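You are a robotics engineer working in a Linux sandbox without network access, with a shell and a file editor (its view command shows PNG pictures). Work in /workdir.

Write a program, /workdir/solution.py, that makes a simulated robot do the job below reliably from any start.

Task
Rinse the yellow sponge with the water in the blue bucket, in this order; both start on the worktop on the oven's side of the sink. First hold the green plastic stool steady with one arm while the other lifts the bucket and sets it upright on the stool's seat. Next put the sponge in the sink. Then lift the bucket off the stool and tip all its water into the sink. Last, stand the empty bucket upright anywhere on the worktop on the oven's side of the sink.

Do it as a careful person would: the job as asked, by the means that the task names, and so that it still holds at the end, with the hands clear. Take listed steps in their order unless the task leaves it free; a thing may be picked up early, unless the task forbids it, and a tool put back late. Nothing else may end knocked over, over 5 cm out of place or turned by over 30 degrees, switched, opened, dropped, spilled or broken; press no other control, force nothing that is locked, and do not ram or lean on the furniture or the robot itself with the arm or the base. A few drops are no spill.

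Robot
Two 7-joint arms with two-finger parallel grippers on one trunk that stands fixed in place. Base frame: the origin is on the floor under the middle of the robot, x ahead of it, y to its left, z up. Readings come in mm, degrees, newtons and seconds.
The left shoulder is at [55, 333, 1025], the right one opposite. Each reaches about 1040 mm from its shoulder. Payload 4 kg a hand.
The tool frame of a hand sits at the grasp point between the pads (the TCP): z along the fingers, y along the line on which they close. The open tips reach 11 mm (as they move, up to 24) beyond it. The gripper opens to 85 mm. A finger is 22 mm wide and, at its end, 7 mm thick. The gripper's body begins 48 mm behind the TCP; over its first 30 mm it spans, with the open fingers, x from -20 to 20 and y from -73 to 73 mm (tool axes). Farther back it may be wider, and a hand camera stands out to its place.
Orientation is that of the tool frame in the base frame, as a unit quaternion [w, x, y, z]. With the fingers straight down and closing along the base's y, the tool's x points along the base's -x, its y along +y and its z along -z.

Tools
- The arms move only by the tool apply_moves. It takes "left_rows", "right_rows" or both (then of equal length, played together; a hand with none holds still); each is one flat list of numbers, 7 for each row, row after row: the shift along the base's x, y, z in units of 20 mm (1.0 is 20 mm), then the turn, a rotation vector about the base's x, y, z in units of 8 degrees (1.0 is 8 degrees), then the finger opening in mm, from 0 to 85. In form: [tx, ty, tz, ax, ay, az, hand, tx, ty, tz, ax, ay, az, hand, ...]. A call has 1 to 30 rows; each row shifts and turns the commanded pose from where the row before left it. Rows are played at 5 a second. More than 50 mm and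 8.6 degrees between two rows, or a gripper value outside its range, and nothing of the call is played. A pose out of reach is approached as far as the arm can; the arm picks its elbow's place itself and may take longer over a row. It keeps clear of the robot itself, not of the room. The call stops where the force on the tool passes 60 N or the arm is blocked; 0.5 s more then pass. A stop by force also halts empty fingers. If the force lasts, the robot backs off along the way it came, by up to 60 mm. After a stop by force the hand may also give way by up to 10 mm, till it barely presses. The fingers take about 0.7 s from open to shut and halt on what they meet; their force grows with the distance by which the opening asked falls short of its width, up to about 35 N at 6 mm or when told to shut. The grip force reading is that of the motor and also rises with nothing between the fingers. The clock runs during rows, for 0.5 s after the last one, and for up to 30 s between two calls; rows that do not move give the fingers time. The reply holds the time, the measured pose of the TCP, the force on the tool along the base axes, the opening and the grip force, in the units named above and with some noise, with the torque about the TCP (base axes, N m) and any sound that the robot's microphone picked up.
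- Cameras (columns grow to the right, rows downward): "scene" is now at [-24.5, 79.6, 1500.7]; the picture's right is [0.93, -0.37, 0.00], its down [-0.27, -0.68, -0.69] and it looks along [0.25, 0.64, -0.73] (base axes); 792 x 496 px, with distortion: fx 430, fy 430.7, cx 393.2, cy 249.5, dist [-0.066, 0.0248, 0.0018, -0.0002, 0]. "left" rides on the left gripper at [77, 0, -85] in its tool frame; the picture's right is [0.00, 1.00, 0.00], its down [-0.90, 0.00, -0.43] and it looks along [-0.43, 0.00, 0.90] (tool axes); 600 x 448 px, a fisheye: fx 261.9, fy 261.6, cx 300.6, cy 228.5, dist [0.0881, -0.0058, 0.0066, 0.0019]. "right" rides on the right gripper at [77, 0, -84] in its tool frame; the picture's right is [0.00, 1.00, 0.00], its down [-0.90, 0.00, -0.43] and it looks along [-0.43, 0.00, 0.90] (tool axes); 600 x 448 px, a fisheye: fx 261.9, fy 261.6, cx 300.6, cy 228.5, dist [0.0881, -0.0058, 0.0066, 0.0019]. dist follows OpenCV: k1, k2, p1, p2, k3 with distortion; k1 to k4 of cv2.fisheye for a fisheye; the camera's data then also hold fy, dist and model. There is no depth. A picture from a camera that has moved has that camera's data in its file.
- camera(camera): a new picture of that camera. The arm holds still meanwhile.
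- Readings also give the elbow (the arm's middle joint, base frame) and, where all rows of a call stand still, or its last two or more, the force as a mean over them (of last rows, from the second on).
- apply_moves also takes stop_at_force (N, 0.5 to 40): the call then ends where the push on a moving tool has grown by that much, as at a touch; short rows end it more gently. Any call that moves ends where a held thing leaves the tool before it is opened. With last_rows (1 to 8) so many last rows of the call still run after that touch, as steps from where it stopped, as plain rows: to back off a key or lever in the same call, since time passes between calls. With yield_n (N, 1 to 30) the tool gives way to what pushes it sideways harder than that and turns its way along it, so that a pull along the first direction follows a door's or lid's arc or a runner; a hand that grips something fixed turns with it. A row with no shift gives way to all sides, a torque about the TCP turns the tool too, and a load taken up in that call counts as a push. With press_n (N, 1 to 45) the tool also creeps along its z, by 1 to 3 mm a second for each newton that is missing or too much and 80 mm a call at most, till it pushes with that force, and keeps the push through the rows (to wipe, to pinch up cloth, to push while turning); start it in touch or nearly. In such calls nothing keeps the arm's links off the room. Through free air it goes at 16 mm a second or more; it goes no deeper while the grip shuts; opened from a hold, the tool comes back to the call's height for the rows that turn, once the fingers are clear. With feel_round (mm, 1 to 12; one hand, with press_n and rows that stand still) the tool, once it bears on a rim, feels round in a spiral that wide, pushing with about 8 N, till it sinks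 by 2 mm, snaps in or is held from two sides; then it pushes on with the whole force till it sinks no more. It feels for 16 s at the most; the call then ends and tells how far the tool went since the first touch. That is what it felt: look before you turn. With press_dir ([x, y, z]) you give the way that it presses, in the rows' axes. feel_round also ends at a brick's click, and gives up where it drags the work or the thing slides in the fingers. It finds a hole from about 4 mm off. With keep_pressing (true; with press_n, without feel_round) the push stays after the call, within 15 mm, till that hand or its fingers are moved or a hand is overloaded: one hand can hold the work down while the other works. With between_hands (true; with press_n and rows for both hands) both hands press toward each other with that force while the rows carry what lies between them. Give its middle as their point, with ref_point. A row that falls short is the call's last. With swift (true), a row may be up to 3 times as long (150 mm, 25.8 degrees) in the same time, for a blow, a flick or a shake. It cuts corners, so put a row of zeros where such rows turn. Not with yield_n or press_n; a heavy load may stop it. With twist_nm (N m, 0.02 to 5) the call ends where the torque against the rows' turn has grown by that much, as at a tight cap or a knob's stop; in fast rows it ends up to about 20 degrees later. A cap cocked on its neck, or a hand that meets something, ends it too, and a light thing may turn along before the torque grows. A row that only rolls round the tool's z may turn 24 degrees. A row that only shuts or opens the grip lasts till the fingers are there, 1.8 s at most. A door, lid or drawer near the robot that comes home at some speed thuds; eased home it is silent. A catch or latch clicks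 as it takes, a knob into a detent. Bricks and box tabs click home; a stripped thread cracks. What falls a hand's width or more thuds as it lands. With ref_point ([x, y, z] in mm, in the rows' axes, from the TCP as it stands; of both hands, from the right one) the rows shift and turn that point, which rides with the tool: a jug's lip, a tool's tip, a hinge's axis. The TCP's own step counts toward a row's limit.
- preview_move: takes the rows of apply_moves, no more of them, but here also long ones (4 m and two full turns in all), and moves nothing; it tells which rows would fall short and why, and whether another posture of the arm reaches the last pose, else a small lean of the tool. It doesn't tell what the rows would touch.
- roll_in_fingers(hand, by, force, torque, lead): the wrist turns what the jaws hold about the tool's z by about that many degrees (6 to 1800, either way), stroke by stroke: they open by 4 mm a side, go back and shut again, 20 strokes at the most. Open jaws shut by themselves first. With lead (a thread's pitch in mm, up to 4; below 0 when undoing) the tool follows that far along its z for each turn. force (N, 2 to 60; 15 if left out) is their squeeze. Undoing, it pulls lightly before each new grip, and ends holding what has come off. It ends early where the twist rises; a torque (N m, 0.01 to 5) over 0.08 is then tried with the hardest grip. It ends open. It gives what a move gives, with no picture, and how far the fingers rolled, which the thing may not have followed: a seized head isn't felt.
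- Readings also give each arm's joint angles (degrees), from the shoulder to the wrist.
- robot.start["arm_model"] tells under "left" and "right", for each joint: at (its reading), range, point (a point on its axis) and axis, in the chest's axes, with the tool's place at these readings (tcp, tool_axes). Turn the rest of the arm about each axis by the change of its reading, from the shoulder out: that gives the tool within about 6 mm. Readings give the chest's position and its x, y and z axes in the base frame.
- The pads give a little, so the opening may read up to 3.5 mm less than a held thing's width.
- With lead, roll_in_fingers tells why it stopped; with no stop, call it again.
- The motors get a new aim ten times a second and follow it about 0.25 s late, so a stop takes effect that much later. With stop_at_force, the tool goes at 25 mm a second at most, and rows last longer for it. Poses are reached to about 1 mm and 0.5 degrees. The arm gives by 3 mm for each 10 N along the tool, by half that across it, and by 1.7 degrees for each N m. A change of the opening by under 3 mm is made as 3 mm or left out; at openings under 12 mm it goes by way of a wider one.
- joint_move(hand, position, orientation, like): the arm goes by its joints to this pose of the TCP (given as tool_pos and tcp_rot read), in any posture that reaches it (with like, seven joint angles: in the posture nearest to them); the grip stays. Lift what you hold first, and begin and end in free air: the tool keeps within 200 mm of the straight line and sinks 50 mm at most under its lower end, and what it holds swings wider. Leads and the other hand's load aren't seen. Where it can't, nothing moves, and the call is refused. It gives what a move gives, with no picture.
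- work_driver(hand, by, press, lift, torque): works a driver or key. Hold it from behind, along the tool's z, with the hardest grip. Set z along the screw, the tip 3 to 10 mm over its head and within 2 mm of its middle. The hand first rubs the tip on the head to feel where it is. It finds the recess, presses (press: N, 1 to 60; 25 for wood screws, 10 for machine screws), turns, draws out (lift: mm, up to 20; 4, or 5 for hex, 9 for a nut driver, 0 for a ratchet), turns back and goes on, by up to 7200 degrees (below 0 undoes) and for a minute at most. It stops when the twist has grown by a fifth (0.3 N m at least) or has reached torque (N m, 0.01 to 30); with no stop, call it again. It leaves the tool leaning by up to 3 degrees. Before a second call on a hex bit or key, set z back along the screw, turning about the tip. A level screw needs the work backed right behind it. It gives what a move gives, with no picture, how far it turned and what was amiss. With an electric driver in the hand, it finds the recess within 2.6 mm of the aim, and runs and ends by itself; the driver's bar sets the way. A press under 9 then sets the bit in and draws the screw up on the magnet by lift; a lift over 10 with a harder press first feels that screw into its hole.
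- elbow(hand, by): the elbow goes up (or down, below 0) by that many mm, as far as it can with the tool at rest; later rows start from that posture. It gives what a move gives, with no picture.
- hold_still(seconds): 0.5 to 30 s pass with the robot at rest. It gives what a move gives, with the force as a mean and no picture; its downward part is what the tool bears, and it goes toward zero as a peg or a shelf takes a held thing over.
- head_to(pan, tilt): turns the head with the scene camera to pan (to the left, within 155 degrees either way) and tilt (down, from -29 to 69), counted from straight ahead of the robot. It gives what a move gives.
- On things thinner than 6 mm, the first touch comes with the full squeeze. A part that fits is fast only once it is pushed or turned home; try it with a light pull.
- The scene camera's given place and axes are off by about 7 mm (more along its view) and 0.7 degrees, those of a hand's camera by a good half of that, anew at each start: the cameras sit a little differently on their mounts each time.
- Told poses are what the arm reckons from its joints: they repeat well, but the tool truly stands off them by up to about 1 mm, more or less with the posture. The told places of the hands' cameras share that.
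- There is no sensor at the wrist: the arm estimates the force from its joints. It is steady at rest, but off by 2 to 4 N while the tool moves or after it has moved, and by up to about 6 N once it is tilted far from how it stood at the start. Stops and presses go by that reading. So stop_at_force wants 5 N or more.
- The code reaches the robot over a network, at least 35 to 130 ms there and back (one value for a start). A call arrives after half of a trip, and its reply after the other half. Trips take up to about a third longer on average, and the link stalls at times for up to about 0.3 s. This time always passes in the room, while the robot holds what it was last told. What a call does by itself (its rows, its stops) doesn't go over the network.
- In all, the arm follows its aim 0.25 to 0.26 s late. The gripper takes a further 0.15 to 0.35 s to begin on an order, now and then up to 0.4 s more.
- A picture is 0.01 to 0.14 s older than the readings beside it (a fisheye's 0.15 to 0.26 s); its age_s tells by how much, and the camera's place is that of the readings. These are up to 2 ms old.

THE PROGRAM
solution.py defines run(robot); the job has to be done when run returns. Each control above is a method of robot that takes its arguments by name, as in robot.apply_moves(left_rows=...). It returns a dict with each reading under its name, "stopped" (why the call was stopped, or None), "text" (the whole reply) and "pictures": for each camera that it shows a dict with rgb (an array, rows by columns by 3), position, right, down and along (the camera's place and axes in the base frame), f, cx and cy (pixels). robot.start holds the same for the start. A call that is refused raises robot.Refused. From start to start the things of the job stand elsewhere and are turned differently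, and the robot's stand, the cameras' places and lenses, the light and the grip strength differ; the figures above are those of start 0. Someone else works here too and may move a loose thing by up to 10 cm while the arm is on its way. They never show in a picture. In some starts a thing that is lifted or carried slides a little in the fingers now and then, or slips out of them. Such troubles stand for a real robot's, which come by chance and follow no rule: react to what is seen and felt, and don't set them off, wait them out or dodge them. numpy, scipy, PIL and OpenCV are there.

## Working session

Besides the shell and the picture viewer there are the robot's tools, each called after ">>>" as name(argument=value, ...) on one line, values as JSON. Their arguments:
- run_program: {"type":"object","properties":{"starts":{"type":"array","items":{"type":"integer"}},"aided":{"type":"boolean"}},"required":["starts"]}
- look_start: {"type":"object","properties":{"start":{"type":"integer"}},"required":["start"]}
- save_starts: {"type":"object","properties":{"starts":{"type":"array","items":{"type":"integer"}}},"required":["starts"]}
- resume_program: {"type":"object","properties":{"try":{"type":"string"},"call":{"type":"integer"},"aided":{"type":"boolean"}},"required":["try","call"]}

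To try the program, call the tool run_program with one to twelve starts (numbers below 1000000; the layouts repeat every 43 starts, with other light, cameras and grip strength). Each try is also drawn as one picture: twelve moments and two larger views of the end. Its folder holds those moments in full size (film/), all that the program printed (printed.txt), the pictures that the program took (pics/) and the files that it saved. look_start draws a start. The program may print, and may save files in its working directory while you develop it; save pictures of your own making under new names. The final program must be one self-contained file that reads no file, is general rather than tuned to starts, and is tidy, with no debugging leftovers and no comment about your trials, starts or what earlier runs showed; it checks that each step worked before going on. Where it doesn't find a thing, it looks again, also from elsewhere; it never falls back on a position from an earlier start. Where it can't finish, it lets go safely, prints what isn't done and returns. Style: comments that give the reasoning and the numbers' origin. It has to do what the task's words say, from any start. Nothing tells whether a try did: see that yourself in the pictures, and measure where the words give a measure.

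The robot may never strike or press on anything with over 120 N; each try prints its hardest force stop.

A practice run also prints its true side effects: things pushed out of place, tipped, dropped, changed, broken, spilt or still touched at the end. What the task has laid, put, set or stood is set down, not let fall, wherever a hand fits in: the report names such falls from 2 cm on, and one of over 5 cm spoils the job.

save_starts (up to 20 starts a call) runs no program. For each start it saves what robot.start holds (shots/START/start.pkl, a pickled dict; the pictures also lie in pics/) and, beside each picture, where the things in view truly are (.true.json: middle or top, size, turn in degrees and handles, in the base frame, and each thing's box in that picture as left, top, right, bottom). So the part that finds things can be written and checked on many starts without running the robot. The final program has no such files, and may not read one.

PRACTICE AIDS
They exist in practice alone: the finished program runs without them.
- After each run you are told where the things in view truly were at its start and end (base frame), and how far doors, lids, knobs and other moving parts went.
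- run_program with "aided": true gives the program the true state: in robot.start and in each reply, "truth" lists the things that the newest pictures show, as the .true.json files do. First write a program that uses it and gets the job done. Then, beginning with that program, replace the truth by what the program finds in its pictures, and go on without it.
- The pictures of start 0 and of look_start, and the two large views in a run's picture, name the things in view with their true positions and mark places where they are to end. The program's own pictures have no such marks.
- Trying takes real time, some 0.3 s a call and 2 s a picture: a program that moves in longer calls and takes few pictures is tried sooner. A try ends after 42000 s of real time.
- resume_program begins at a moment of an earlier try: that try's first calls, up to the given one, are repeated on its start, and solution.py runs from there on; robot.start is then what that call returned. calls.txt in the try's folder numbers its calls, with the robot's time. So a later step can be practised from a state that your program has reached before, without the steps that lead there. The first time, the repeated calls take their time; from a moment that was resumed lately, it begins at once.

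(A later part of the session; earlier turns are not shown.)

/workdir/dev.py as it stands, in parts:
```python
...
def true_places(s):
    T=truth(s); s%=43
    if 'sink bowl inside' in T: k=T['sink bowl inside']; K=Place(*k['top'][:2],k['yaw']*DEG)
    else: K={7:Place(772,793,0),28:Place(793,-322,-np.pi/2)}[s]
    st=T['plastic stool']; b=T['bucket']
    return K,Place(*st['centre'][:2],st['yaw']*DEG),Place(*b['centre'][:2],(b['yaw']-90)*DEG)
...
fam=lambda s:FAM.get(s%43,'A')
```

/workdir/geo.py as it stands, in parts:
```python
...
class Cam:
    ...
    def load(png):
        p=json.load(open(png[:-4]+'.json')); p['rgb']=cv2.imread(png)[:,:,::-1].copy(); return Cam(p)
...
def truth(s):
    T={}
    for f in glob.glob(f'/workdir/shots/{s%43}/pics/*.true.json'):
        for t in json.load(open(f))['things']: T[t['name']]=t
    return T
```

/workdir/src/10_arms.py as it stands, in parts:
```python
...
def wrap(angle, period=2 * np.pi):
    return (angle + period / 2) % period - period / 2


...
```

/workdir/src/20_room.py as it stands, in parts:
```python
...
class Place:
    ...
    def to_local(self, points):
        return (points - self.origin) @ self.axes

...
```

```bash
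cd /workdir; ls -la . src runs; cat src/10_arms.py
```

```text
.:
total 100
drwxr-xr-x  8 agent agent 4096 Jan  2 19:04 .
drwxr-xr-x 22 root  root  4096 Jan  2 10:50 ..
-rw-r--r--  1 agent agent  701 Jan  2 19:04 dev.py
-rw-r--r--  1 agent agent  583 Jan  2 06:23 e1.py
-rw-r--r--  1 agent agent 1115 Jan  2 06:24 e2.py
-rw-r--r--  1 agent agent 1642 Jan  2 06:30 e3.py
-rw-r--r--  1 agent agent 1657 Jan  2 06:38 e4.py
-rw-r--r--  1 agent agent 1015 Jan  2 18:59 e5.py
-rw-r--r--  1 agent agent 1971 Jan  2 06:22 geo.py
-rw-r--r--  1 agent agent 2547 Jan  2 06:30 kin.py
-rw-r--r--  1 agent agent  838 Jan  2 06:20 mont.py
-rw-r--r--  1 agent agent 1969 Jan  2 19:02 ov.py
drwxr-xr-x  2 agent agent 4096 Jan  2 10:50 pics
-rw-r--r--  1 agent agent 1614 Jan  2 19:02 rect.py
drwxr-xr-x 10 agent agent 4096 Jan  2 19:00 runs
drwxr-xr-x 48 agent agent 4096 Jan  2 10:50 shots
-rw-r--r--  1 agent agent 7117 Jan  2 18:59 solution.py
drwxr-xr-x  2 agent agent 4096 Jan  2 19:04 src
drwxr-xr-x  3 agent agent 4096 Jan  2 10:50 start0
-rw-r--r--  1 agent agent 1642 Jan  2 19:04 t1.py
-rw-r--r--  1 agent agent  678 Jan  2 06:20 tab.py
drwxr-xr-x  2 agent agent 4096 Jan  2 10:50 v
-rw-r--r--  1 agent agent 3555 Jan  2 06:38 xlib.py

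runs:
total 40
drwxr-xr-x 10 agent agent 4096 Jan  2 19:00 .
drwxr-xr-x  8 agent agent 4096 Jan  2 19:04 ..
drwxr-xr-x  2 agent agent 4096 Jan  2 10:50 005_start1
drwxr-xr-x  2 agent agent 4096 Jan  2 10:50 006_start12
drwxr-xr-x  2 agent agent 4096 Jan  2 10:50 007_start12
drwxr-xr-x  2 agent agent 4096 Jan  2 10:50 008_start32
drwxr-xr-x  2 agent agent 4096 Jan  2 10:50 009_start32
drwxr-xr-x  2 agent agent 4096 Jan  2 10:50 009_start40
drwxr-xr-x  4 agent agent 4096 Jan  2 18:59 010_start36
drwxr-xr-x  4 agent agent 4096 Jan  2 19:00 011_start36

src:
total 24
drwxr-xr-x 2 agent agent 4096 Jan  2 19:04 .
drwxr-xr-x 8 agent agent 4096 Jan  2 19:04 ..
-rw-r--r-- 1 agent agent 7392 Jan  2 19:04 10_arms.py
-rw-r--r-- 1 agent agent 7052 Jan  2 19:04 20_room.py
import numpy as np
import cv2
from scipy import ndimage
from scipy.optimize import least_squares, minimize
from scipy.spatial.transform import Rotation

# ----------------------------------------------------------------------------
# Small geometry helpers. Lengths are in mm and angles in radians; all of them
# work on stacks of vectors or matrices.
# ----------------------------------------------------------------------------
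DEG = np.pi / 180
UP = np.array([0.0, 0.0, 1.0])


def turn(axis, angle):
    """Rotation matrices about the x (0), y (1) or z (2) axis."""
    i, j = (axis + 1) % 3, (axis + 2) % 3
    R = np.zeros(np.shape(angle) + (3, 3))
    R[..., axis, axis] = 1
    R[..., i, i] = R[..., j, j] = np.cos(angle)
    R[..., j, i] = np.sin(angle)
    R[..., i, j] = -R[..., j, i]
    return R


def rot_y(angle):
    return turn(1, angle)


def rot_z(angle):
    return turn(2, angle)


def inverse(R):
    return np.swapaxes(R, -1, -2)


def apply(R, v):
    return (R @ np.asarray(v, float)[..., None])[..., 0]


def length(v):
    return np.sqrt(np.einsum("...i,...i", v, v))


def unit(v):
    v = np.asarray(v, float)
    return v / np.maximum(length(v), 1e-9)[..., None]


def wrap(angle, period=2 * np.pi):
    return (angle + period / 2) % period - period / 2


def vec(x, y, z):
    return np.stack(np.broadcast_arrays(x, y, z), -1).astype(float)


def ring(radius, z, count):
    a = np.arange(count) * 2 * np.pi / count
    return vec(radius * np.cos(a), radius * np.sin(a), z)


def axes_from(z, x):
    """The frame with this z axis whose x axis lies nearest to the given one."""
    z = unit(z)
    x = unit(x - z * np.sum(x * z, -1, keepdims=True))
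    return np.stack([x, np.cross(z, x), z], -1)


# ----------------------------------------------------------------------------
# The arms. Link lengths, offsets and ranges are those of
# robot.start["arm_model"], turned back to the zero posture.
# ----------------------------------------------------------------------------
UPPER_ARM, FOREARM, HAND = 420.8, 314.4, 309.5
Q_LOW = np.array([-175, -126, -175, 2, -175, -117, -175]) * DEG
Q_HIGH = np.array([175, 126, 175, 145, 175, 117, 175]) * DEG
HALF_TURN = np.diag([-1.0, -1.0, 1.0])

# Spheres that cover the links, as seen in the cameras: (distance along the
# link, radius) for the arm and (x, y, z, radius) in the tool frame for the hand.
UPPER_SPHERES = np.array([[90, 60], [150, 52], [210, 48], [270, 52], [335, 60], [421, 70]], float)
FORE_SPHERES = np.array([[75, 58], [130, 48], [180, 42], [225, 42], [265, 48], [314, 55]], float)
HAND_SPHERES = np.array([
    [0, 0, -262, 48], [0, 0, -220, 41], [0, 0, -180, 41], [0, 0, -140, 44], [0, 0, -100, 42],
    [55, 26, -158, 26], [55, -26, -158, 26], [78, 0, -95, 25], [48, 0, -105, 22], [-45, 0, -100, 22],
], float)


def finger_spheres(opening):
    """Pads, links and knuckles; the tips advance by 13 mm as the jaws shut."""
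    half, ahead = opening / 2, 13 * (1 - (opening / 85) ** 2)
    one = np.array([[0, half + 5, ahead + 1, 11], [0, half + 7, ahead - 18, 13],
                    [0, 0.85 * half + 19, ahead - 42, 20], [0, 0.45 * half + 33, -70, 24]])
    return np.concatenate([one, one * [1, -1, 1, 1]])


class Arm:
    """Kinematics of one arm; the two are mirror images of each other."""

    def __init__(self, name):
        self.name = name
        self.side = s = 1 if name == "left" else -1
        self.shoulder = np.array([60.0, 330.0 * s, 1024.8])
        self.signs = np.array([-s, 1, s, 1, s, 1, s])

    def links(self, q):
        """Upper-arm, forearm and tool axes, then elbow, wrist and TCP."""
        a = q * self.signs
        upper = rot_z(a[..., 0]) @ rot_y(a[..., 1])
        twisted = upper @ rot_z(a[..., 2])
        fore = twisted @ rot_y(a[..., 3])
        tool = fore @ rot_z(a[..., 4]) @ rot_y(a[..., 5]) @ rot_z(a[..., 6] + np.pi)
        elbow = self.shoulder + 11.8 * self.side * upper[..., 1] + UPPER_ARM * upper[..., 2]
        wrist = elbow - 12.8 * self.side * twisted[..., 1] + FOREARM * fore[..., 2]
        return upper, fore, tool, elbow, wrist, wrist + HAND * tool[..., 2]

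    def pose(self, q):
        links = self.links(q)
        return links[5], links[2]

    def _wrist_angles(self, fore, R, flip):
        M = inverse(fore) @ R @ HALF_TURN
        return (np.arctan2(flip * M[..., 1, 2], flip * M[..., 0, 2]),
                flip * np.arccos(np.clip(M[..., 2, 2], -1, 1)),
                np.arctan2(flip * M[..., 2, 1], -flip * M[..., 2, 0]))

    def with_tool_axes(self, q, R):
        """The same shoulder and elbow, with the wrist bent to give the tool these axes."""
        out = q.copy()
        angles = self._wrist_angles(self.links(q)[1], R, np.where(q[..., 5] < 0, -1, 1))
        out[..., 4:] = np.stack(angles, -1) * self.signs[4:]
        return out

    def solve(self, p, R, swivel, shoulder_flip, wrist_flip):
        """Joints for a tool pose, and whether they reach it.

        swivel turns the elbow about the shoulder-wrist line (0 is elbow up).
        The 12 mm link offsets are worked in by iteration.
        """
        wrist, offset = p - HAND * R[..., 2], 0.0
        for _ in range(4):
            span = wrist - self.shoulder - offset
            dist = length(span)
            n = span / dist[..., None]
            top = unit(UP - n * n[..., 2:])
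            out = top * np.cos(swivel)[..., None] + np.cross(n, top) * np.sin(swivel)[..., None]
            c = np.clip((UPPER_ARM ** 2 + dist ** 2 - FOREARM ** 2) / (2 * UPPER_ARM * dist), -1, 1)
            u = n * c[..., None] + out * np.sqrt(1 - c * c)[..., None]
            a1 = np.arctan2(shoulder_flip * u[..., 1], shoulder_flip * u[..., 0])
            a2 = shoulder_flip * np.arccos(np.clip(u[..., 2], -1, 1))
            upper = rot_z(a1) @ rot_y(a2)
            f = apply(inverse(upper), unit(span - UPPER_ARM * u))
            a3, a4 = np.arctan2(f[..., 1], f[..., 0]), np.arccos(np.clip(f[..., 2], -1, 1))
            twisted = upper @ rot_z(a3)
            before, offset = offset, self.side * (11.8 * upper[..., 1] - 12.8 * twisted[..., 1])
        q = np.stack([a1, a2, a3, a4, *self._wrist_angles(twisted @ rot_y(a4), R, wrist_flip)], -1)
        return q * self.signs, (length(offset - before) < 1.5) & (c < 1)

    def swivel(self, q):
        upper, fore = self.links(q)[:2]
        n = unit(UPPER_ARM * upper[..., 2] + FOREARM * fore[..., 2])
        top = unit(UP - n * n[..., 2:])
        return np.arctan2(np.sum(upper[..., 2] * np.cross(n, top), -1), np.sum(upper[..., 2] * top, -1))

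    def spheres(self, q, opening):
        """Centres and radii: 6 on the upper arm, 6 on the forearm, 10 on the hand, 8 on the fingers."""
        upper, fore, tool, elbow, _, tcp = self.links(q)
        hand = np.concatenate([HAND_SPHERES, finger_spheres(opening)])
        centres = np.concatenate([
            self.shoulder + 6 * self.side * upper[..., None, :, 1] + UPPER_SPHERES[:, :1] * upper[..., None, :, 2],
            elbow[..., None, :] + FORE_SPHERES[:, :1] * fore[..., None, :, 2]
            - 12.8 * self.side * fore[..., None, :, 1],
            tcp[..., None, :] + hand[:, :3] @ inverse(tool)], -2)
        return centres, np.concatenate([UPPER_SPHERES[:, 1], FORE_SPHERES[:, 1], hand[:, 3]])


def joint_room(q):
    return np.minimum(q - Q_LOW, Q_HIGH - q).min(-1)


ARMS = {name: Arm(name) for name in ("left", "right")}
```

```bash
cd /workdir; cat src/20_room.py; cat dev.py; cat t1.py; cat geo.py
```

```text
# ----------------------------------------------------------------------------
# Shapes of the things, measured in rectified camera pictures. Where they stand
# is found anew in every run.
# ----------------------------------------------------------------------------
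WORKTOP_Z, SINK_FLOOR_Z, SEAT_Z = 910.0, 740.0, 450.0
SINK_HALF = np.array([222.0, 176.0])            # the bowl's opening
BUCKET_HEIGHT, RIM_RADIUS, BASE_RADIUS = 265.0, 142.0, 100.0
SEAT_HALF = 143.0
SPONGE_SIZE = np.array([90.0, 60.0, 30.0])


def leg_half_width(z):
    """Half the stool's width over its splayed legs, at height z."""
    return 178 - 0.092 * z


def with_radius(points, radius):
    return np.c_[points, np.full(len(points), float(radius))]


# The bucket as spheres, from the middle of its base. The top ring takes in the bail.
BUCKET_TOP = np.concatenate([with_radius(ring(130, 245, 24), 26), with_radius(ring(72, 195, 10), 60),
                             [[0, 0, 130, 118]]])
BUCKET_SPHERES = np.concatenate([BUCKET_TOP, with_radius(ring(62, 55, 9), 48), with_radius(ring(88, 12, 16), 15)])


class Place:
    """A position and a heading on the floor plan."""

    def __init__(self, x, y, yaw=0.0):
        self.origin, self.yaw = np.array([x, y, 0.0]), float(yaw)
        self.axes = rot_z(self.yaw)

    def to_base(self, points):
        return np.asarray(points, float) @ self.axes.T + self.origin

    def to_local(self, points):
        return (points - self.origin) @ self.axes

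    def gap(self, other):
        return float(length(self.origin - other.origin))


def boxes(*rows):
    """Rows of (low corner, high corner, rounding radius)."""
    return np.array([[*low, *high, radius] for low, high, radius in rows], float)


ROBOT_BOXES = boxes(
    ((-80, -457, 690), (160, 457, 740), 0),         # mounting plate
    ((0, 0, 0), (0, 0, 640), 90),                   # column
    ((-200, -200, 0), (200, 200, 140), 0),          # its foot
    ((-55, 0, 740), (-55, 0, 1420), 28),            # mast
    ((-45, 0, 1520), (-45, 0, 1540), 100))          # head, at any pan

# The kitchen's frame: origin under the middle of the sink, x to the right along
# the worktop, y towards the wall.
COUNTER_BOXES = boxes(
    ((-958, -303, 0), (-222, 400, 913), 0), ((222, -303, 0), (1240, 400, 913), 0),
    ((-222, -303, 0), (222, -176, 913), 0), ((-222, 176, 0), (222, 400, 913), 0),
    ((-958, -322, 0), (1240, 400, 740), 0), ((-958, -322, 0), (-500, 400, 820), 0))  # sink floor, handles
KITCHEN_BOXES = boxes(
    ((-2500, 293, 0), (2500, 900, 2500), 0), ((1240, -2500, 0), (2000, 900, 2500), 0),  # walls
    ((-2000, -520, 0), (-1010, 400, 1310), 0),      # oven with its handles
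    ((270, 80, 1350), (1300, 400, 1650), 0), ((340, 130, 1190), (430, 400, 1350), 0),   # shelf, bracket
    ((440, -260, 910), (1240, 400, 980), 0), ((440, 30, 910), (1240, 400, 1180), 0),    # things right of the sink
    ((-958, -30, 910), (-680, 400, 1030), 0), ((-958, -303, 910), (-720, 400, 935), 0),  # bowl, scale
    ((-10, 225, 910), (65, 245, 1050), 22))         # tap body and lever
_arc = np.linspace(0, np.pi, 13)
TAP_SPHERES = with_radius(np.concatenate([
    vec(0, 235, np.arange(1060, 1160, 25)), vec(0, 140 + 95 * np.cos(_arc), 1160 + 95 * np.sin(_arc)),
    [[0, 45, 1142]]]), 18)
STOOL_BOXES = boxes(((-128, -128, 350), (128, 128, 432), 18), ((-145, -145, 200), (145, 145, 330), 15),
                    ((-165, -165, 0), (165, 165, 190), 15))
ORIGIN = Place(0, 0)


class Solid:
    """An obstacle: rounded boxes and spheres in the frame of a Place."""

    def __init__(self, place, box_rows=(), spheres=None):
        self.place, self.boxes, self.spheres = place, np.float32(box_rows), spheres

    def distance(self, points):
        p = self.place.to_local(points).reshape(-1, 3).astype(np.float32)
        best = np.full(len(p), 1e4, np.float32)
        x, y, z = np.ascontiguousarray(p.T)
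        for x0, y0, z0, x1, y1, z1, radius in self.boxes:
            d2 = (x - x.clip(x0, x1)) ** 2 + (y - y.clip(y0, y1)) ** 2 + (z - z.clip(z0, z1)) ** 2
            np.minimum(best, np.sqrt(d2) - radius, out=best)
        if self.spheres is not None:
            c, r = np.float32(self.spheres[:, :3]), np.float32(self.spheres[:, 3:])
            d2 = (c * c).sum(1)[:, None] - 2 * c @ p.T + (p * p).sum(1)
            np.minimum(best, (np.sqrt(np.abs(d2)) - r).min(0), out=best)
        return best.reshape(points.shape[:-1])


def arm_base(arm):
    x, y, z = arm.shoulder
    return Solid(ORIGIN, boxes(((x, y, 740), (x, y, z - 40), 50), ((x, y, z), (x, y, z), 66)))


def arm_solid(arm, q, opening):
    centres, radii = arm.spheres(q, opening)
    return Solid(ORIGIN, arm_base(arm).boxes, np.c_[centres, radii])


def standing_bucket(place, z, spare=0.0):
    """The bucket as an obstacle, spare mm wider all round but no higher."""
    rows = [with_radius(ring(122 + spare, z + 240, 30), 28), with_radius(ring(70, z + 205, 10), 62),
            with_radius(ring(60 + spare, z + 150, 12), 68), with_radius(ring(55 + spare, z + 55, 10), 55)]
    return Solid(place, spheres=np.concatenate(rows))


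def fixed_solids(kitchen):
    return {"robot": Solid(ORIGIN, ROBOT_BOXES), "counter": Solid(kitchen, COUNTER_BOXES),
            "kitchen": Solid(kitchen, KITCHEN_BOXES, TAP_SPHERES)}


class Mover:
    """One arm, with what it holds, among obstacles: tells how much room a posture has.

    load: spheres in the tool frame. touches: the solids that the fingers may touch.
    """
    MM_PER_JOINT_RADIAN = 5 / DEG       # a joint 6 degrees from its end counts like 30 mm of room

    def __init__(self, arm, solids, opening, load=None, touches=()):
        self.arm, self.solids, self.opening, self.load, self.touches = arm, solids, opening, load, touches
        self.base = arm_base(arm)

    def room(self, q):
        flat = q.reshape(-1, 7)
        parts = [self._room(flat[i:i + 400]) for i in range(0, len(flat), 400)]
        return np.concatenate(parts or [[]]).reshape(q.shape[:-1])

    def _room(self, q):
        centres, radii = self.arm.spheres(q, self.opening)
        if self.load is not None:
            p, R = self.arm.pose(q)
            centres = np.concatenate([centres, p[:, None] + self.load[:, :3] @ inverse(R)], 1)
            radii = np.r_[radii, self.load[:, 3]]
        room = joint_room(q) * self.MM_PER_JOINT_RADIAN
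        for name, solid in self.solids.items():
            gaps = solid.distance(centres) - radii
            if name in self.touches:
                gaps[:, 22:30] = np.inf
            room = np.minimum(room, gaps.min(1))
        room = np.minimum(room, (self.base.distance(centres[:, 6:]) - radii[6:]).min(1))
        # The hand against its own upper arm, and the load against the forearm too.
        for own, first in ((slice(0, 5), 13), (slice(5, 11), 30)):
            if first < len(radii):
                gaps = length(centres[:, own, None] - centres[:, None, first:]) - radii[own, None] - radii[first:]
                room = np.minimum(room, gaps.min((1, 2)))
        return room
import glob,pickle,time,json
for f in sorted(glob.glob('/workdir/src/*.py')): exec(compile(open(f).read(),f,'exec'))
from geo import truth
np.set_printoptions(precision=0,suppress=True,linewidth=170)
def true_places(s):
    T=truth(s); s%=43
    if 'sink bowl inside' in T: k=T['sink bowl inside']; K=Place(*k['top'][:2],k['yaw']*DEG)
    else: K={7:Place(772,793,0),28:Place(793,-322,-np.pi/2)}[s]
    st=T['plastic stool']; b=T['bucket']
    return K,Place(*st['centre'][:2],st['yaw']*DEG),Place(*b['centre'][:2],(b['yaw']-90)*DEG)
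FAM={s:'B' for s in (1,5,8,13,15,21,27,31,37)}|{s:'C' for s in (2,4,28,30,41)}|{29:'E'}|{s:'D' for s in (9,10,16,18,20,23,24,35,38,42)}
fam=lambda s:FAM.get(s%43,'A')
from dev import *
rng=np.random.default_rng(0)
def leg(stool,N):
    face=stool.yaw+rng.integers(4,size=N)*np.pi/2; side=rng.choice([-1,1],N); z=rng.uniform(270,320,N); pitch=rng.uniform(20,65,N)*DEG; flip=rng.choice([-1,1],N)
    F=rot_z(face); hw=leg_half_width(z); p=stool.origin+apply(F,vec(hw-8,side*(hw-25),z))
    zz=apply(F,vec(-np.cos(pitch),0,-np.sin(pitch))); R=axes_from(zz,flip[:,None]*UP); return p,R
def press(stool,N):
    a=rng.uniform(-130,130,(N,2)); a[:,0]=130; F=rot_z(stool.yaw+rng.integers(4,size=N)*np.pi/2)
    t=stool.origin+apply(F,vec(a[:,0],a[:,1],455)); az=rng.uniform(-np.pi,np.pi,N); el=rng.uniform(10,80,N)*DEG
    zz=vec(np.cos(az)*np.cos(el),np.sin(az)*np.cos(el),-np.sin(el)); R=axes_from(zz,rng.normal(size=(N,3))); return t-zz*22,R
for s in range(43):
    K,st,b=true_places(s); out=[]
    if fam(s) in 'AD' and s>12: continue
    for h,A in ARMS.items():
        S=fixed_solids(K); S['stool']=Solid(st,STOOL_BOXES); S['base']=arm_base(ARMS['left' if h=='right' else 'right']); S['b']=standing_bucket(st,450)
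        for f,w in ((leg,85),(press,0)):
            N=100000; p,R=f(st,N); k=length(p-HAND*R[...,2]-A.shoulder)<735; p,R=p[k],R[k]; p=np.repeat(p,max(1,20000//max(len(p),1)),0)[:20000]; R=np.repeat(R,max(1,20000//max(len(R),1)),0)[:20000]; N=len(p)
            if N==0: out.append('  --'); continue
            q,ok=A.solve(p,R,rng.uniform(-2,2,N),rng.choice([-1,1],N),rng.choice([-1,1],N)); ok&=joint_room(q)>0
            r=Mover(A,S,w,touches=('stool',)).room(q[ok]); out.append('%4d'%r.max() if len(r) else '   x')
    print(s,fam(s),st.origin[:2],'left leg/press',out[:2],'right',out[2:])
import json, pickle, glob, numpy as np, cv2
class Cam:
    def __init__(s,p):
        s.p=np.array(p['position'],float); s.R=np.array([p['right'],p['down'],p['along']],float)
        s.K=np.array([[p['f'],0,p['cx']],[0,p['fy'],p['cy']],[0,0,1.]]); s.d=np.array(p['dist'],float); s.fish=p['model']=='fisheye'
        s.rgb=p.get('rgb')
    @staticmethod
    def load(png):
        p=json.load(open(png[:-4]+'.json')); p['rgb']=cv2.imread(png)[:,:,::-1].copy(); return Cam(p)
    def proj(s,P):
        c=(np.atleast_2d(P)-s.p)@s.R.T
        r=np.hypot(c[:,0],c[:,1])+1e-9
        if s.fish:
            t=np.arctan2(r,c[:,2]); k=s.d; td=t*(1+k[0]*t**2+k[1]*t**4+k[2]*t**6+k[3]*t**8)
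            xy=c[:,:2]*(td/r)[:,None]
        else:
            x,y=c[:,0]/c[:,2],c[:,1]/c[:,2]; r2=x*x+y*y; k1,k2,p1,p2,k3=s.d
            g=1+k1*r2+k2*r2**2+k3*r2**3
            xy=np.stack([x*g+2*p1*x*y+p2*(r2+2*x*x),y*g+p1*(r2+2*y*y)+2*p2*x*y],1)
        return xy*[s.K[0,0],s.K[1,1]]+s.K[:2,2]
    def rays(s,uv):
        uv=np.atleast_2d(np.array(uv,float))
        if s.fish:
            xy=(uv-s.K[:2,2])/[s.K[0,0],s.K[1,1]]; td=np.hypot(*xy.T)+1e-9; t=td.copy(); k=s.d
            for _ in range(10):
                t-=(t*(1+k[0]*t**2+k[1]*t**4+k[2]*t**6+k[3]*t**8)-td)/(1+3*k[0]*t**2+5*k[1]*t**4+7*k[2]*t**6+9*k[3]*t**8)
            c=np.c_[xy*(np.sin(t)/td)[:,None],np.cos(t)]
        else:
            xy=cv2.undistortPoints(uv.reshape(-1,1,2),s.K,s.d).reshape(-1,2); c=np.c_[xy,np.ones(len(xy))]; c/=np.linalg.norm(c,axis=1)[:,None]
        return c@s.R
    def onz(s,uv,z):
        d=s.rays(uv); return s.p+d*((z-s.p[2])/d[:,2])[:,None]
def triang(obs):
    A=np.zeros((3,3));b=np.zeros(3)
    for c,uv in obs:
        d=c.rays(uv)[0]; M=np.eye(3)-np.outer(d,d); A+=M;b+=M@c.p
    return np.linalg.solve(A,b)
def truth(s):
    T={}
    for f in glob.glob(f'/workdir/shots/{s%43}/pics/*.true.json'):
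        for t in json.load(open(f))['things']: T[t['name']]=t
    return T
```

```bash
cd /workdir; cat xlib.py; cat ov.py rect.py mont.py; cat e4.py; cat shots/0/pics/000_scene.true.json | head -c 3000; ls shots/0 shots/0/pics runs/011_start36 runs/011_start36/pics
```

```text
import json, numpy as np
from scipy.spatial.transform import Rotation as Rot
np.set_printoptions(precision=1,suppress=True,linewidth=160)
def unit(v): v=np.array(v,float); return v/np.linalg.norm(v)
def q2R(q): return Rot.from_quat([q[1],q[2],q[3],q[0]]).as_matrix()
def R2q(R): x,y,z,w=Rot.from_matrix(R).as_quat(); return [float(w),float(x),float(y),float(z)]
def frame(z,x):
    z=unit(z); x=np.array(x,float); x=unit(x-z*(x@z)); return np.stack([x,np.cross(z,x),z],1)
def rv(v,deg): return Rot.from_rotvec(unit(v)*np.radians(deg)).as_matrix()
class X:
    def __init__(s,robot):
        s.r=robot; s.last=dict(robot.start); s.w={h:85. if s.last[h+'_width']>80 else 0. for h in('left','right')}
    def up(s,r):
        s.last.update(r); 
        if r.get('stopped'): print('STOPPED',r['stopped'])
        return r
    def pose(s,h): return np.array(s.last[h+'_tool_pos']),q2R(s.last[h+'_tcp_rot'])
    def tr(s,name):
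        for t in s.last.get('truth') or []:
            if t['name']==name: return t
    def line(s,h,p=None,R=None,w=None,step=30,ang=5,**kw):
        p0,R0=s.pose(h); p=p0 if p is None else np.array(p,float); R=R0 if R is None else R
        if w is not None: s.w[h]=w
        d=p-p0; a=np.degrees(Rot.from_matrix(R@R0.T).as_rotvec())
        if 'ref_point' in kw: pass
        n=max(1,int(np.ceil(max(np.linalg.norm(d)/step,np.linalg.norm(a)/ang))))
        row=[float(x) for x in np.r_[d/n/20,a/n/8,s.w[h]]]
        while n>0:
            k=min(n,30); n-=k
            r=s.up(s.r.apply_moves(**{h+'_rows':row*k},**kw))
            if r.get('stopped'): break
        return r
    def jm(s,h,p,R,like=None):
        kw={} if like is None else {'like':[float(x) for x in like]}
        try: return s.up(s.r.joint_move(hand=h,position=[float(x) for x in p],orientation=R2q(R),**kw))
        except s.r.Refused as e: print('REFUSED',e)
    def cam(s,c): return s.up(s.r.camera(camera=c))
    def show(s,h,tag=''):
        L=s.last; print(tag,'t',L['clock'],h,L[h+'_tool_pos'],'z',s.pose(h)[1][:,2].round(2).tolist(),'F',L[h+'_ft_force'],'T',L[h+'_torque'],'w',L[h+'_width'],L[h+'_grasp_force'],'q',L[h+'_joint angles'])
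    def look(s,h,at,frm,up=(0,0,1),joint=True):
        # camera at frm looking at 'at'; picture's up near 'up'
        al=unit(np.array(at,float)-frm); dn=-np.array(up,float); dn=unit(dn-al*(dn@al)); rt=np.cross(dn,al)
        C=np.array([[0,1,0],[-.902,0,-.431],[-.431,0,.902]]); R=np.stack([rt,dn,al],1)@C
        R=Rot.from_matrix(R).as_matrix(); p=np.array(frm)-R@[77,0,-85]
        if joint: s.jm(h,p,R,s.last[h+'_joint angles'])
        else: s.line(h,p,R)
        s.show(h,'look'); return s.cam(h)
def follow(x,h,poses,**kw):
    p,R=x.pose(h); rows=[]
    for p1,R1 in poses:
        d=p1-p; a=np.degrees(Rot.from_matrix(R1@R.T).as_rotvec()); n=max(1,int(np.ceil(max(np.linalg.norm(d)/15,np.linalg.norm(a)/3))))
        rows+=[[float(v) for v in np.r_[d/n/20,a/n/8,x.w[h]]]]*n; p,R=p1,R1
    for i in range(0,len(rows),30):
        r=x.up(x.r.apply_moves(**{h+'_rows':sum(rows[i:i+30],[])},**kw))
        for l in r['text'].split('\n'):
            if 'reach' in l or 'sound' in l or 'hear' in l: print('   !',l)
        if r.get('stopped'): break
def bstate(x,h,tag,wait=0.6):
    r=x.up(x.r.hold_still(seconds=wait)); L=x.last
    b=x.tr('bucket'); print(tag,'t',L['clock'],'F',L[h+'_ft_force'],'T',L[h+'_torque'],'w',L[h+'_width'],'| bucket',b and [b[k] for k in('centre','yaw','tilt')], (x.tr('bucket handle') or {}).get('now'),[l for l in r['text'].split('\n') if 'sound' in l or 'hear' in l] or '')
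import sys,pickle
exec(open('src/10_arms.py').read())
from geo import *
from mont import montage
def kframe(s):
    T=truth(s)
    if 'sink bowl inside' in T: k=T['sink bowl inside']; return np.r_[k['top'][:2],0.],np.radians(k['yaw'])
    return {7:(np.array([772,793,0.]),0.),28:(np.array([793,-322,0.]),-np.pi/2)}[s%43]
def circ(im,c,C,r,col):
    for p,rr in zip(C,r):
        d=p-c.p; 
        if d@c.R[2]<80: continue
        F=axes_from(d,np.array([.3,.2,1.])); L=length(d); k=np.sqrt(max(1-(rr/L)**2,0.01))
        P=c.p+d*k*k+ring(rr*k,0,24)@F.T
        if ((P-c.p)@c.R[2]).min()<.45*length(P-c.p).max(): continue
        cv2.polylines(im,[c.proj(P).round().astype(np.int32)],True,col,1)
def seg(im,c,a,b,col):
    P=np.linspace(a,b,60); ok=unit(P-c.p)@c.R[2]>(.2 if c.fish else .6)
    for u in c.proj(P[ok]) if ok.any() else []: cv2.circle(im,tuple(int(v) for v in u.round()),1,col,-1)
def box(im,c,lo,hi,o=np.zeros(3),R=np.eye(3),col=(0,255,0)):
    import itertools
    V=[np.array(v) for v in itertools.product(*zip(lo,hi))]
    for i,a in enumerate(V):
        for b in V[:i]:
            if (a!=b).sum()==1: seg(im,c,R@a+o,R@b+o,col)
if __name__=='__main__':
    ims=[]
    for s,cn in ((2,'scene'),(8,'scene'),(29,'scene'),(3,'scene')):
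        d=pickle.load(open(f'shots/{s}/start.pkl','rb')); c=Cam(d['pictures'][cn]); im=c.rgb[:,:,::-1].copy()
        for h,A in ARMS.items(): circ(im,c,*A.spheres(np.radians(d[h+'_joint angles']),85),(0,0,255))
        o,a=kframe(s); R=rot_z(a)
        box(im,c,[-80,-460,690],[160,460,740],col=(255,0,0))
        box(im,c,[-957,-303,870],[1200,293,910],o,R)
        box(im,c,[-218,-173,740],[218,173,910],o,R,(0,255,255))
        box(im,c,[-1900,-460,0],[-1020,293,1300],o,R,(255,0,255))
        t=np.linspace(0,np.pi,9); P=np.r_[vec(0,235,np.arange(930,1160,30)),vec(0,140+95*np.cos(t),1160+95*np.sin(t))]
        circ(im,c,P@R.T+o,[14]*len(P),(255,255,0))
        ims.append(im)
    montage(ims,'v/a.png',2,1.2)
from ov import *
def rect(c,P):
    Q=P.reshape(-1,3); uv=c.proj(Q).reshape(P.shape[:2]+(2,)).astype(np.float32)
    ok=(unit(Q-c.p)@c.R[2]>(.45 if c.fish else .6)).reshape(P.shape[:2])
    h,w=c.rgb.shape[:2]; ok&=(uv[...,0]>1)&(uv[...,0]<w-2)&(uv[...,1]>1)&(uv[...,1]<h-2)
    return cv2.remap(np.ascontiguousarray(c.rgb[:,:,::-1]),uv[...,0],uv[...,1],cv2.INTER_LINEAR),ok
def grid(im,x0,y1,sc,step,col=(0,0,255)):
    h,w=im.shape[:2]
    for x in range(int(np.ceil(x0/step))*step,int(x0+w/sc),step):
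        X=int((x-x0)*sc); im[::6,X]=col; cv2.putText(im,str(x),(X+2,h-4),0,.35,(0,255,255),1)
    for y in range(int(y1//step)*step,int(y1-h/sc),-step):
        Y=int((y1-y)*sc); im[Y,::6]=col; cv2.putText(im,str(y),(2,Y+11),0,.35,(0,255,255),1)
    return im
if __name__=='__main__':
    sc=.75; u,v=np.meshgrid(np.arange(-1100,1300,1/sc),np.arange(400,-400,-1/sc)); S=[]
    for s in range(43):
        d=pickle.load(open(f'shots/{s}/start.pkl','rb')); o,a=kframe(s)
        im,ok=rect(Cam(d['pictures']['scene']),vec(u,v,910)@rot_z(a).T+o); im=im.astype(np.float16); im[~ok]=np.nan; S.append(im)
    S=np.array(S); M=np.zeros(S.shape[1:],np.uint8)
    import warnings; warnings.simplefilter('ignore')
    S.sort(0); n=np.isfinite(S).sum(0); M=np.nan_to_num(np.take_along_axis(S,np.maximum(n*6//10,0)[None],0)[0]).astype(np.uint8)
    top=grid(M,-1100,400,sc,100)
    c=Cam.load('runs/010_start36/pics/007_right.png'); u,z=np.meshgrid(np.arange(-1100,1300,1/sc),np.arange(1700,900,-1/sc))
    ims=[top]
    ims.append(grid(rect(c,vec(u,100,z)+[622,793,0])[0],-1100,1700,sc,100))
    montage(ims,'v/a.png',1)
import sys, cv2, numpy as np
def montage(files,out,cols=3,scale=1.0,labels=None):
    ims=[]
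    for i,f in enumerate(files):
        im=cv2.imread(f) if isinstance(f,str) else f
        if scale!=1: im=cv2.resize(im,None,fx=scale,fy=scale,interpolation=cv2.INTER_AREA if scale<1 else cv2.INTER_CUBIC)
        im=im.copy()
        cv2.putText(im,labels[i] if labels else (f[-40:] if isinstance(f,str) else str(i)),(5,15),0,0.5,(0,255,255),1)
        ims.append(im)
    h=max(i.shape[0] for i in ims); w=max(i.shape[1] for i in ims)
    rows=(len(ims)+cols-1)//cols
    M=np.zeros((rows*h,cols*w,3),np.uint8)
    for k,im in enumerate(ims):
        M[k//cols*h:k//cols*h+im.shape[0],k%cols*w:k%cols*w+im.shape[1]]=im
    cv2.imwrite(out,M)
if __name__=='__main__':
    montage(sys.argv[4:],sys.argv[1],int(sys.argv[2]),float(sys.argv[3]))
def best(A,p,R,q0):
    Q,sw=A.allik(p,R); m=np.minimum(Q-LO,HI-Q).min(1)
    c=-np.minimum(m,0.3)*10+np.abs(sw)*.5+np.abs(Q-q0).sum(1)*.05
    return Q[c.argmin()]
def run(robot):
    x=X(robot); h='left'; A=Arm(h); D=np.radians
    x.up(robot.head_to(pan=55,tilt=38)); x.cam('scene')
    bb=x.tr('bucket'); b=np.r_[bb['centre'][:2],910.]; sink=np.array(x.tr('sink bowl inside')['top'])
    x.line(h,[380,520,1270])
    az=D(AZ(bb['yaw'])); depth=30
    B=rz(az); z=unit([-.12,0,-1]); G=np.array([137,0,265.])+z*depth; RG=frame(z,[0,-1,0])
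    tool=lambda b,B:(b+B@G,B@RG)
    g,R=tool(b,B); pre=g-R[:,2]*75
    x.line(h,pre,R,w=60); x.line(h,g,R,step=15); x.line(h,w=0); bstate(x,h,'grip'); x.cam(h)
    E=np.array([-98,0,0.]); e=b+B@E
    def at(P,p,a,th): B=rz(a)@ry(-D(th)); return tool(p-B@P,B)
    follow(x,h,[at(E,e,az,t) for t in range(5,36,5)]); bstate(x,h,'rolled')
    follow(x,h,[at(E,e+[0,0,60],az,35)]); bstate(x,h,'lifted'); x.cam(h)
    L=np.array([-140,0,265.]); lip=sink+[-60,-105,0]; a=D(-25)
    follow(x,h,[at(L,lip+[0,0,400],a,35)]); bstate(x,h,'over'); x.cam('scene')
    for th in (50,60,65,70,75,80,85,90,100,110,120):
        zl=max(940,935+265*np.cos(D(th))+0)
        follow(x,h,[at(L,np.r_[lip[:2],zl],a,th)]); bstate(x,h,f'tilt {th}',2); 
        if th in(70,80,100): x.cam('scene'); x.cam(h)
    for th in (100,80,60,35):
        zl=max(940,935+265*np.cos(D(th))+0)
        follow(x,h,[at(L,np.r_[lip[:2],zl],a,th)]); bstate(x,h,f'tilt {th}')
    follow(x,h,[tool(b+[0,0,50],B)]); bstate(x,h,'back')
    follow(x,h,[tool(b,B)]); bstate(x,h,'down'); x.line(h,w=60); x.line(h,pre,R); bstate(x,h,'free')
def AZ(yaw): return -15
{"time_s": 0.0, "things": [{"name": "plastic stool", "centre": [555.0, 163.0, 225.0], "size": [356.0, 356.0, 450.0], "yaw": -11.0, "tilt": 0, "foot_top_z": [0.0, 450.0], "box": [486, 404, 697, 509]}, {"name": "bucket", "centre": [147.0, 628.0, 1042.0], "size": [280.0, 276.0, 265.0], "yaw": -140.0, "tilt": 0, "foot_top_z": [910.0, 1175.0], "box": [345, 90, 457, 278]}, {"name": "green stool seat", "top": [555.0, 163.0, 450.0], "size": [240.0, 240.0], "yaw": -11.0}, {"name": "sink bowl inside", "top": [622.0, 793.0, 740.0], "size": [436.0, 346.0], "yaw": 0.0}, {"name": "sink bowl", "centre": [622.0, 794.0, 752.0], "size": [468.0, 381.0, 316.0], "yaw": 0.0, "tilt": 0, "foot_top_z":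 [594.0, 910.0], "box": [444, 110, 646, 217]}, {"name": "left baking unit worktop", "top": [-6.0, 788.0, 910.0], "size": [659.0, 596.0], "yaw": 0.0}]}runs/011_start36:
calls.txt
film
film.png
pics
printed.txt
solution.py

runs/011_start36/pics:
000_left.json
000_left.png
000_right.json
000_right.png
000_scene.json
000_scene.png
002_right.json
002_right.png
005_right.json
005_right.png
007_right.json
007_right.png
010_right.json
010_right.png
013_right.json
013_right.png
015_right.json
015_right.png

shots/0:
pics
start.pkl

shots/0/pics:
000_left.json
000_left.png
000_left.true.json
000_right.json
000_right.png
000_right.true.json
000_scene.json
000_scene.png
000_scene.true.json
```

View /workdir/start0/pics/000_scene.png

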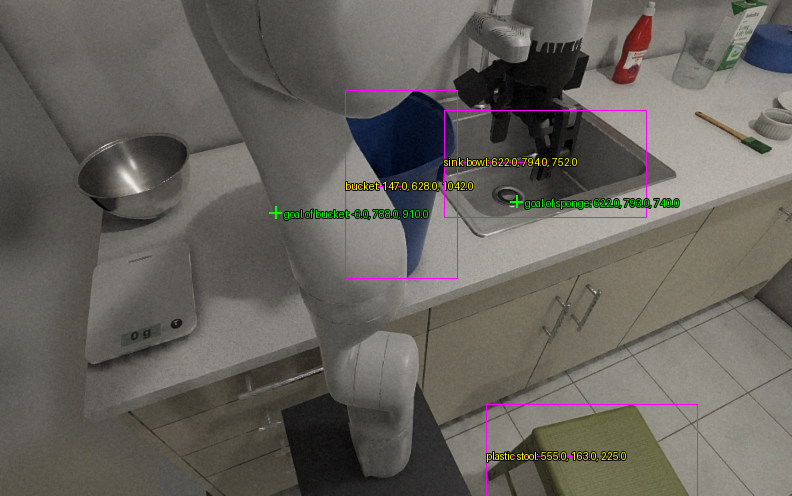

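```bash
cd /workdir; cat > tab2.py <<'E'
from dev import *
for s in range(43):
    K,st,b=true_places(s); T=truth(s); d=pickle.load(open(f'shots/{s}/start.pkl','rb'))
    sp=T.get('sponge') or next((v for k,v in T.items() if 'sponge' in k),None)
    print(s,fam(s),'K',K.origin[:2],round(K.yaw/DEG),'stool',st.origin[:2],round(wrap(st.yaw,np.pi/2)/DEG),'b',b.origin[:2],round(wrap(b.yaw)/DEG),'bK',K.to_local(b.origin)[:2],'sp',sp and (K.to_local(np.array(sp['centre']))[:2],sp['yaw']),'L',np.array(d['left_tool_pos']),'R',np.array(d['right_tool_pos']),np.array(d['head pan, tilt']))
E
python3 tab2.py; python3 -c "
from geo import *
for s in range(43):
    for k,v in truth(s).items():
        if 'sponge' in k: print(s,v); break
" | head -3
```

```text
0 A K [622. 793.] 0 stool [555. 163.] -11 b [147. 628.] 130 bK [-475. -165.] sp None L [ 301.  452. 1195.] R [ 459.   16. 1161.] [68. 47.]
1 {'name': 'sponge', 'centre': [796.0, 634.0, 926.0], 'corners': [[747.0, 612.0, 927.0], [797.0, 580.0, 913.0], [845.0, 656.0, 913.0], [795.0, 688.0, 913.0]], 'top_z': 942.0, 'box': [369, 353, 390, 382]}
2 {'name': 'sponge', 'centre': [877.0, -274.0, 926.0], 'corners': [[829.0, -249.0, 927.0], [836.0, -309.0, 913.0], [925.0, -298.0, 913.0], [918.0, -238.0, 913.0]], 'top_z': 942.0}
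3 {'name': 'sponge', 'centre': [110.0, 963.0, 926.0], 'corners': [[81.0, 918.0, 913.0], [163.0, 953.0, 913.0], [140.0, 1008.0, 927.0], [57.0, 973.0, 939.0]], 'top_z': 942.0}Traceback (most recent call last):
  File "/workdir/tab2.py", line 5, in <module>
    print(s,fam(s),'K',K.origin[:2],round(K.yaw/DEG),'stool',st.origin[:2],round(wrap(st.yaw,np.pi/2)/DEG),'b',b.origin[:2],round(wrap(b.yaw)/DEG),'bK',K.to_local(b.origin)[:2],'sp',sp and (K.to_local(np.array(sp['centre']))[:2],sp['yaw']),'L',np.array(d['left_tool_pos']),'R',np.array(d['right_tool_pos']),np.array(d['head pan, tilt']))
                                                                                                                                                                                                                                     ~~^^^^^^^
KeyError: 'yaw'
```

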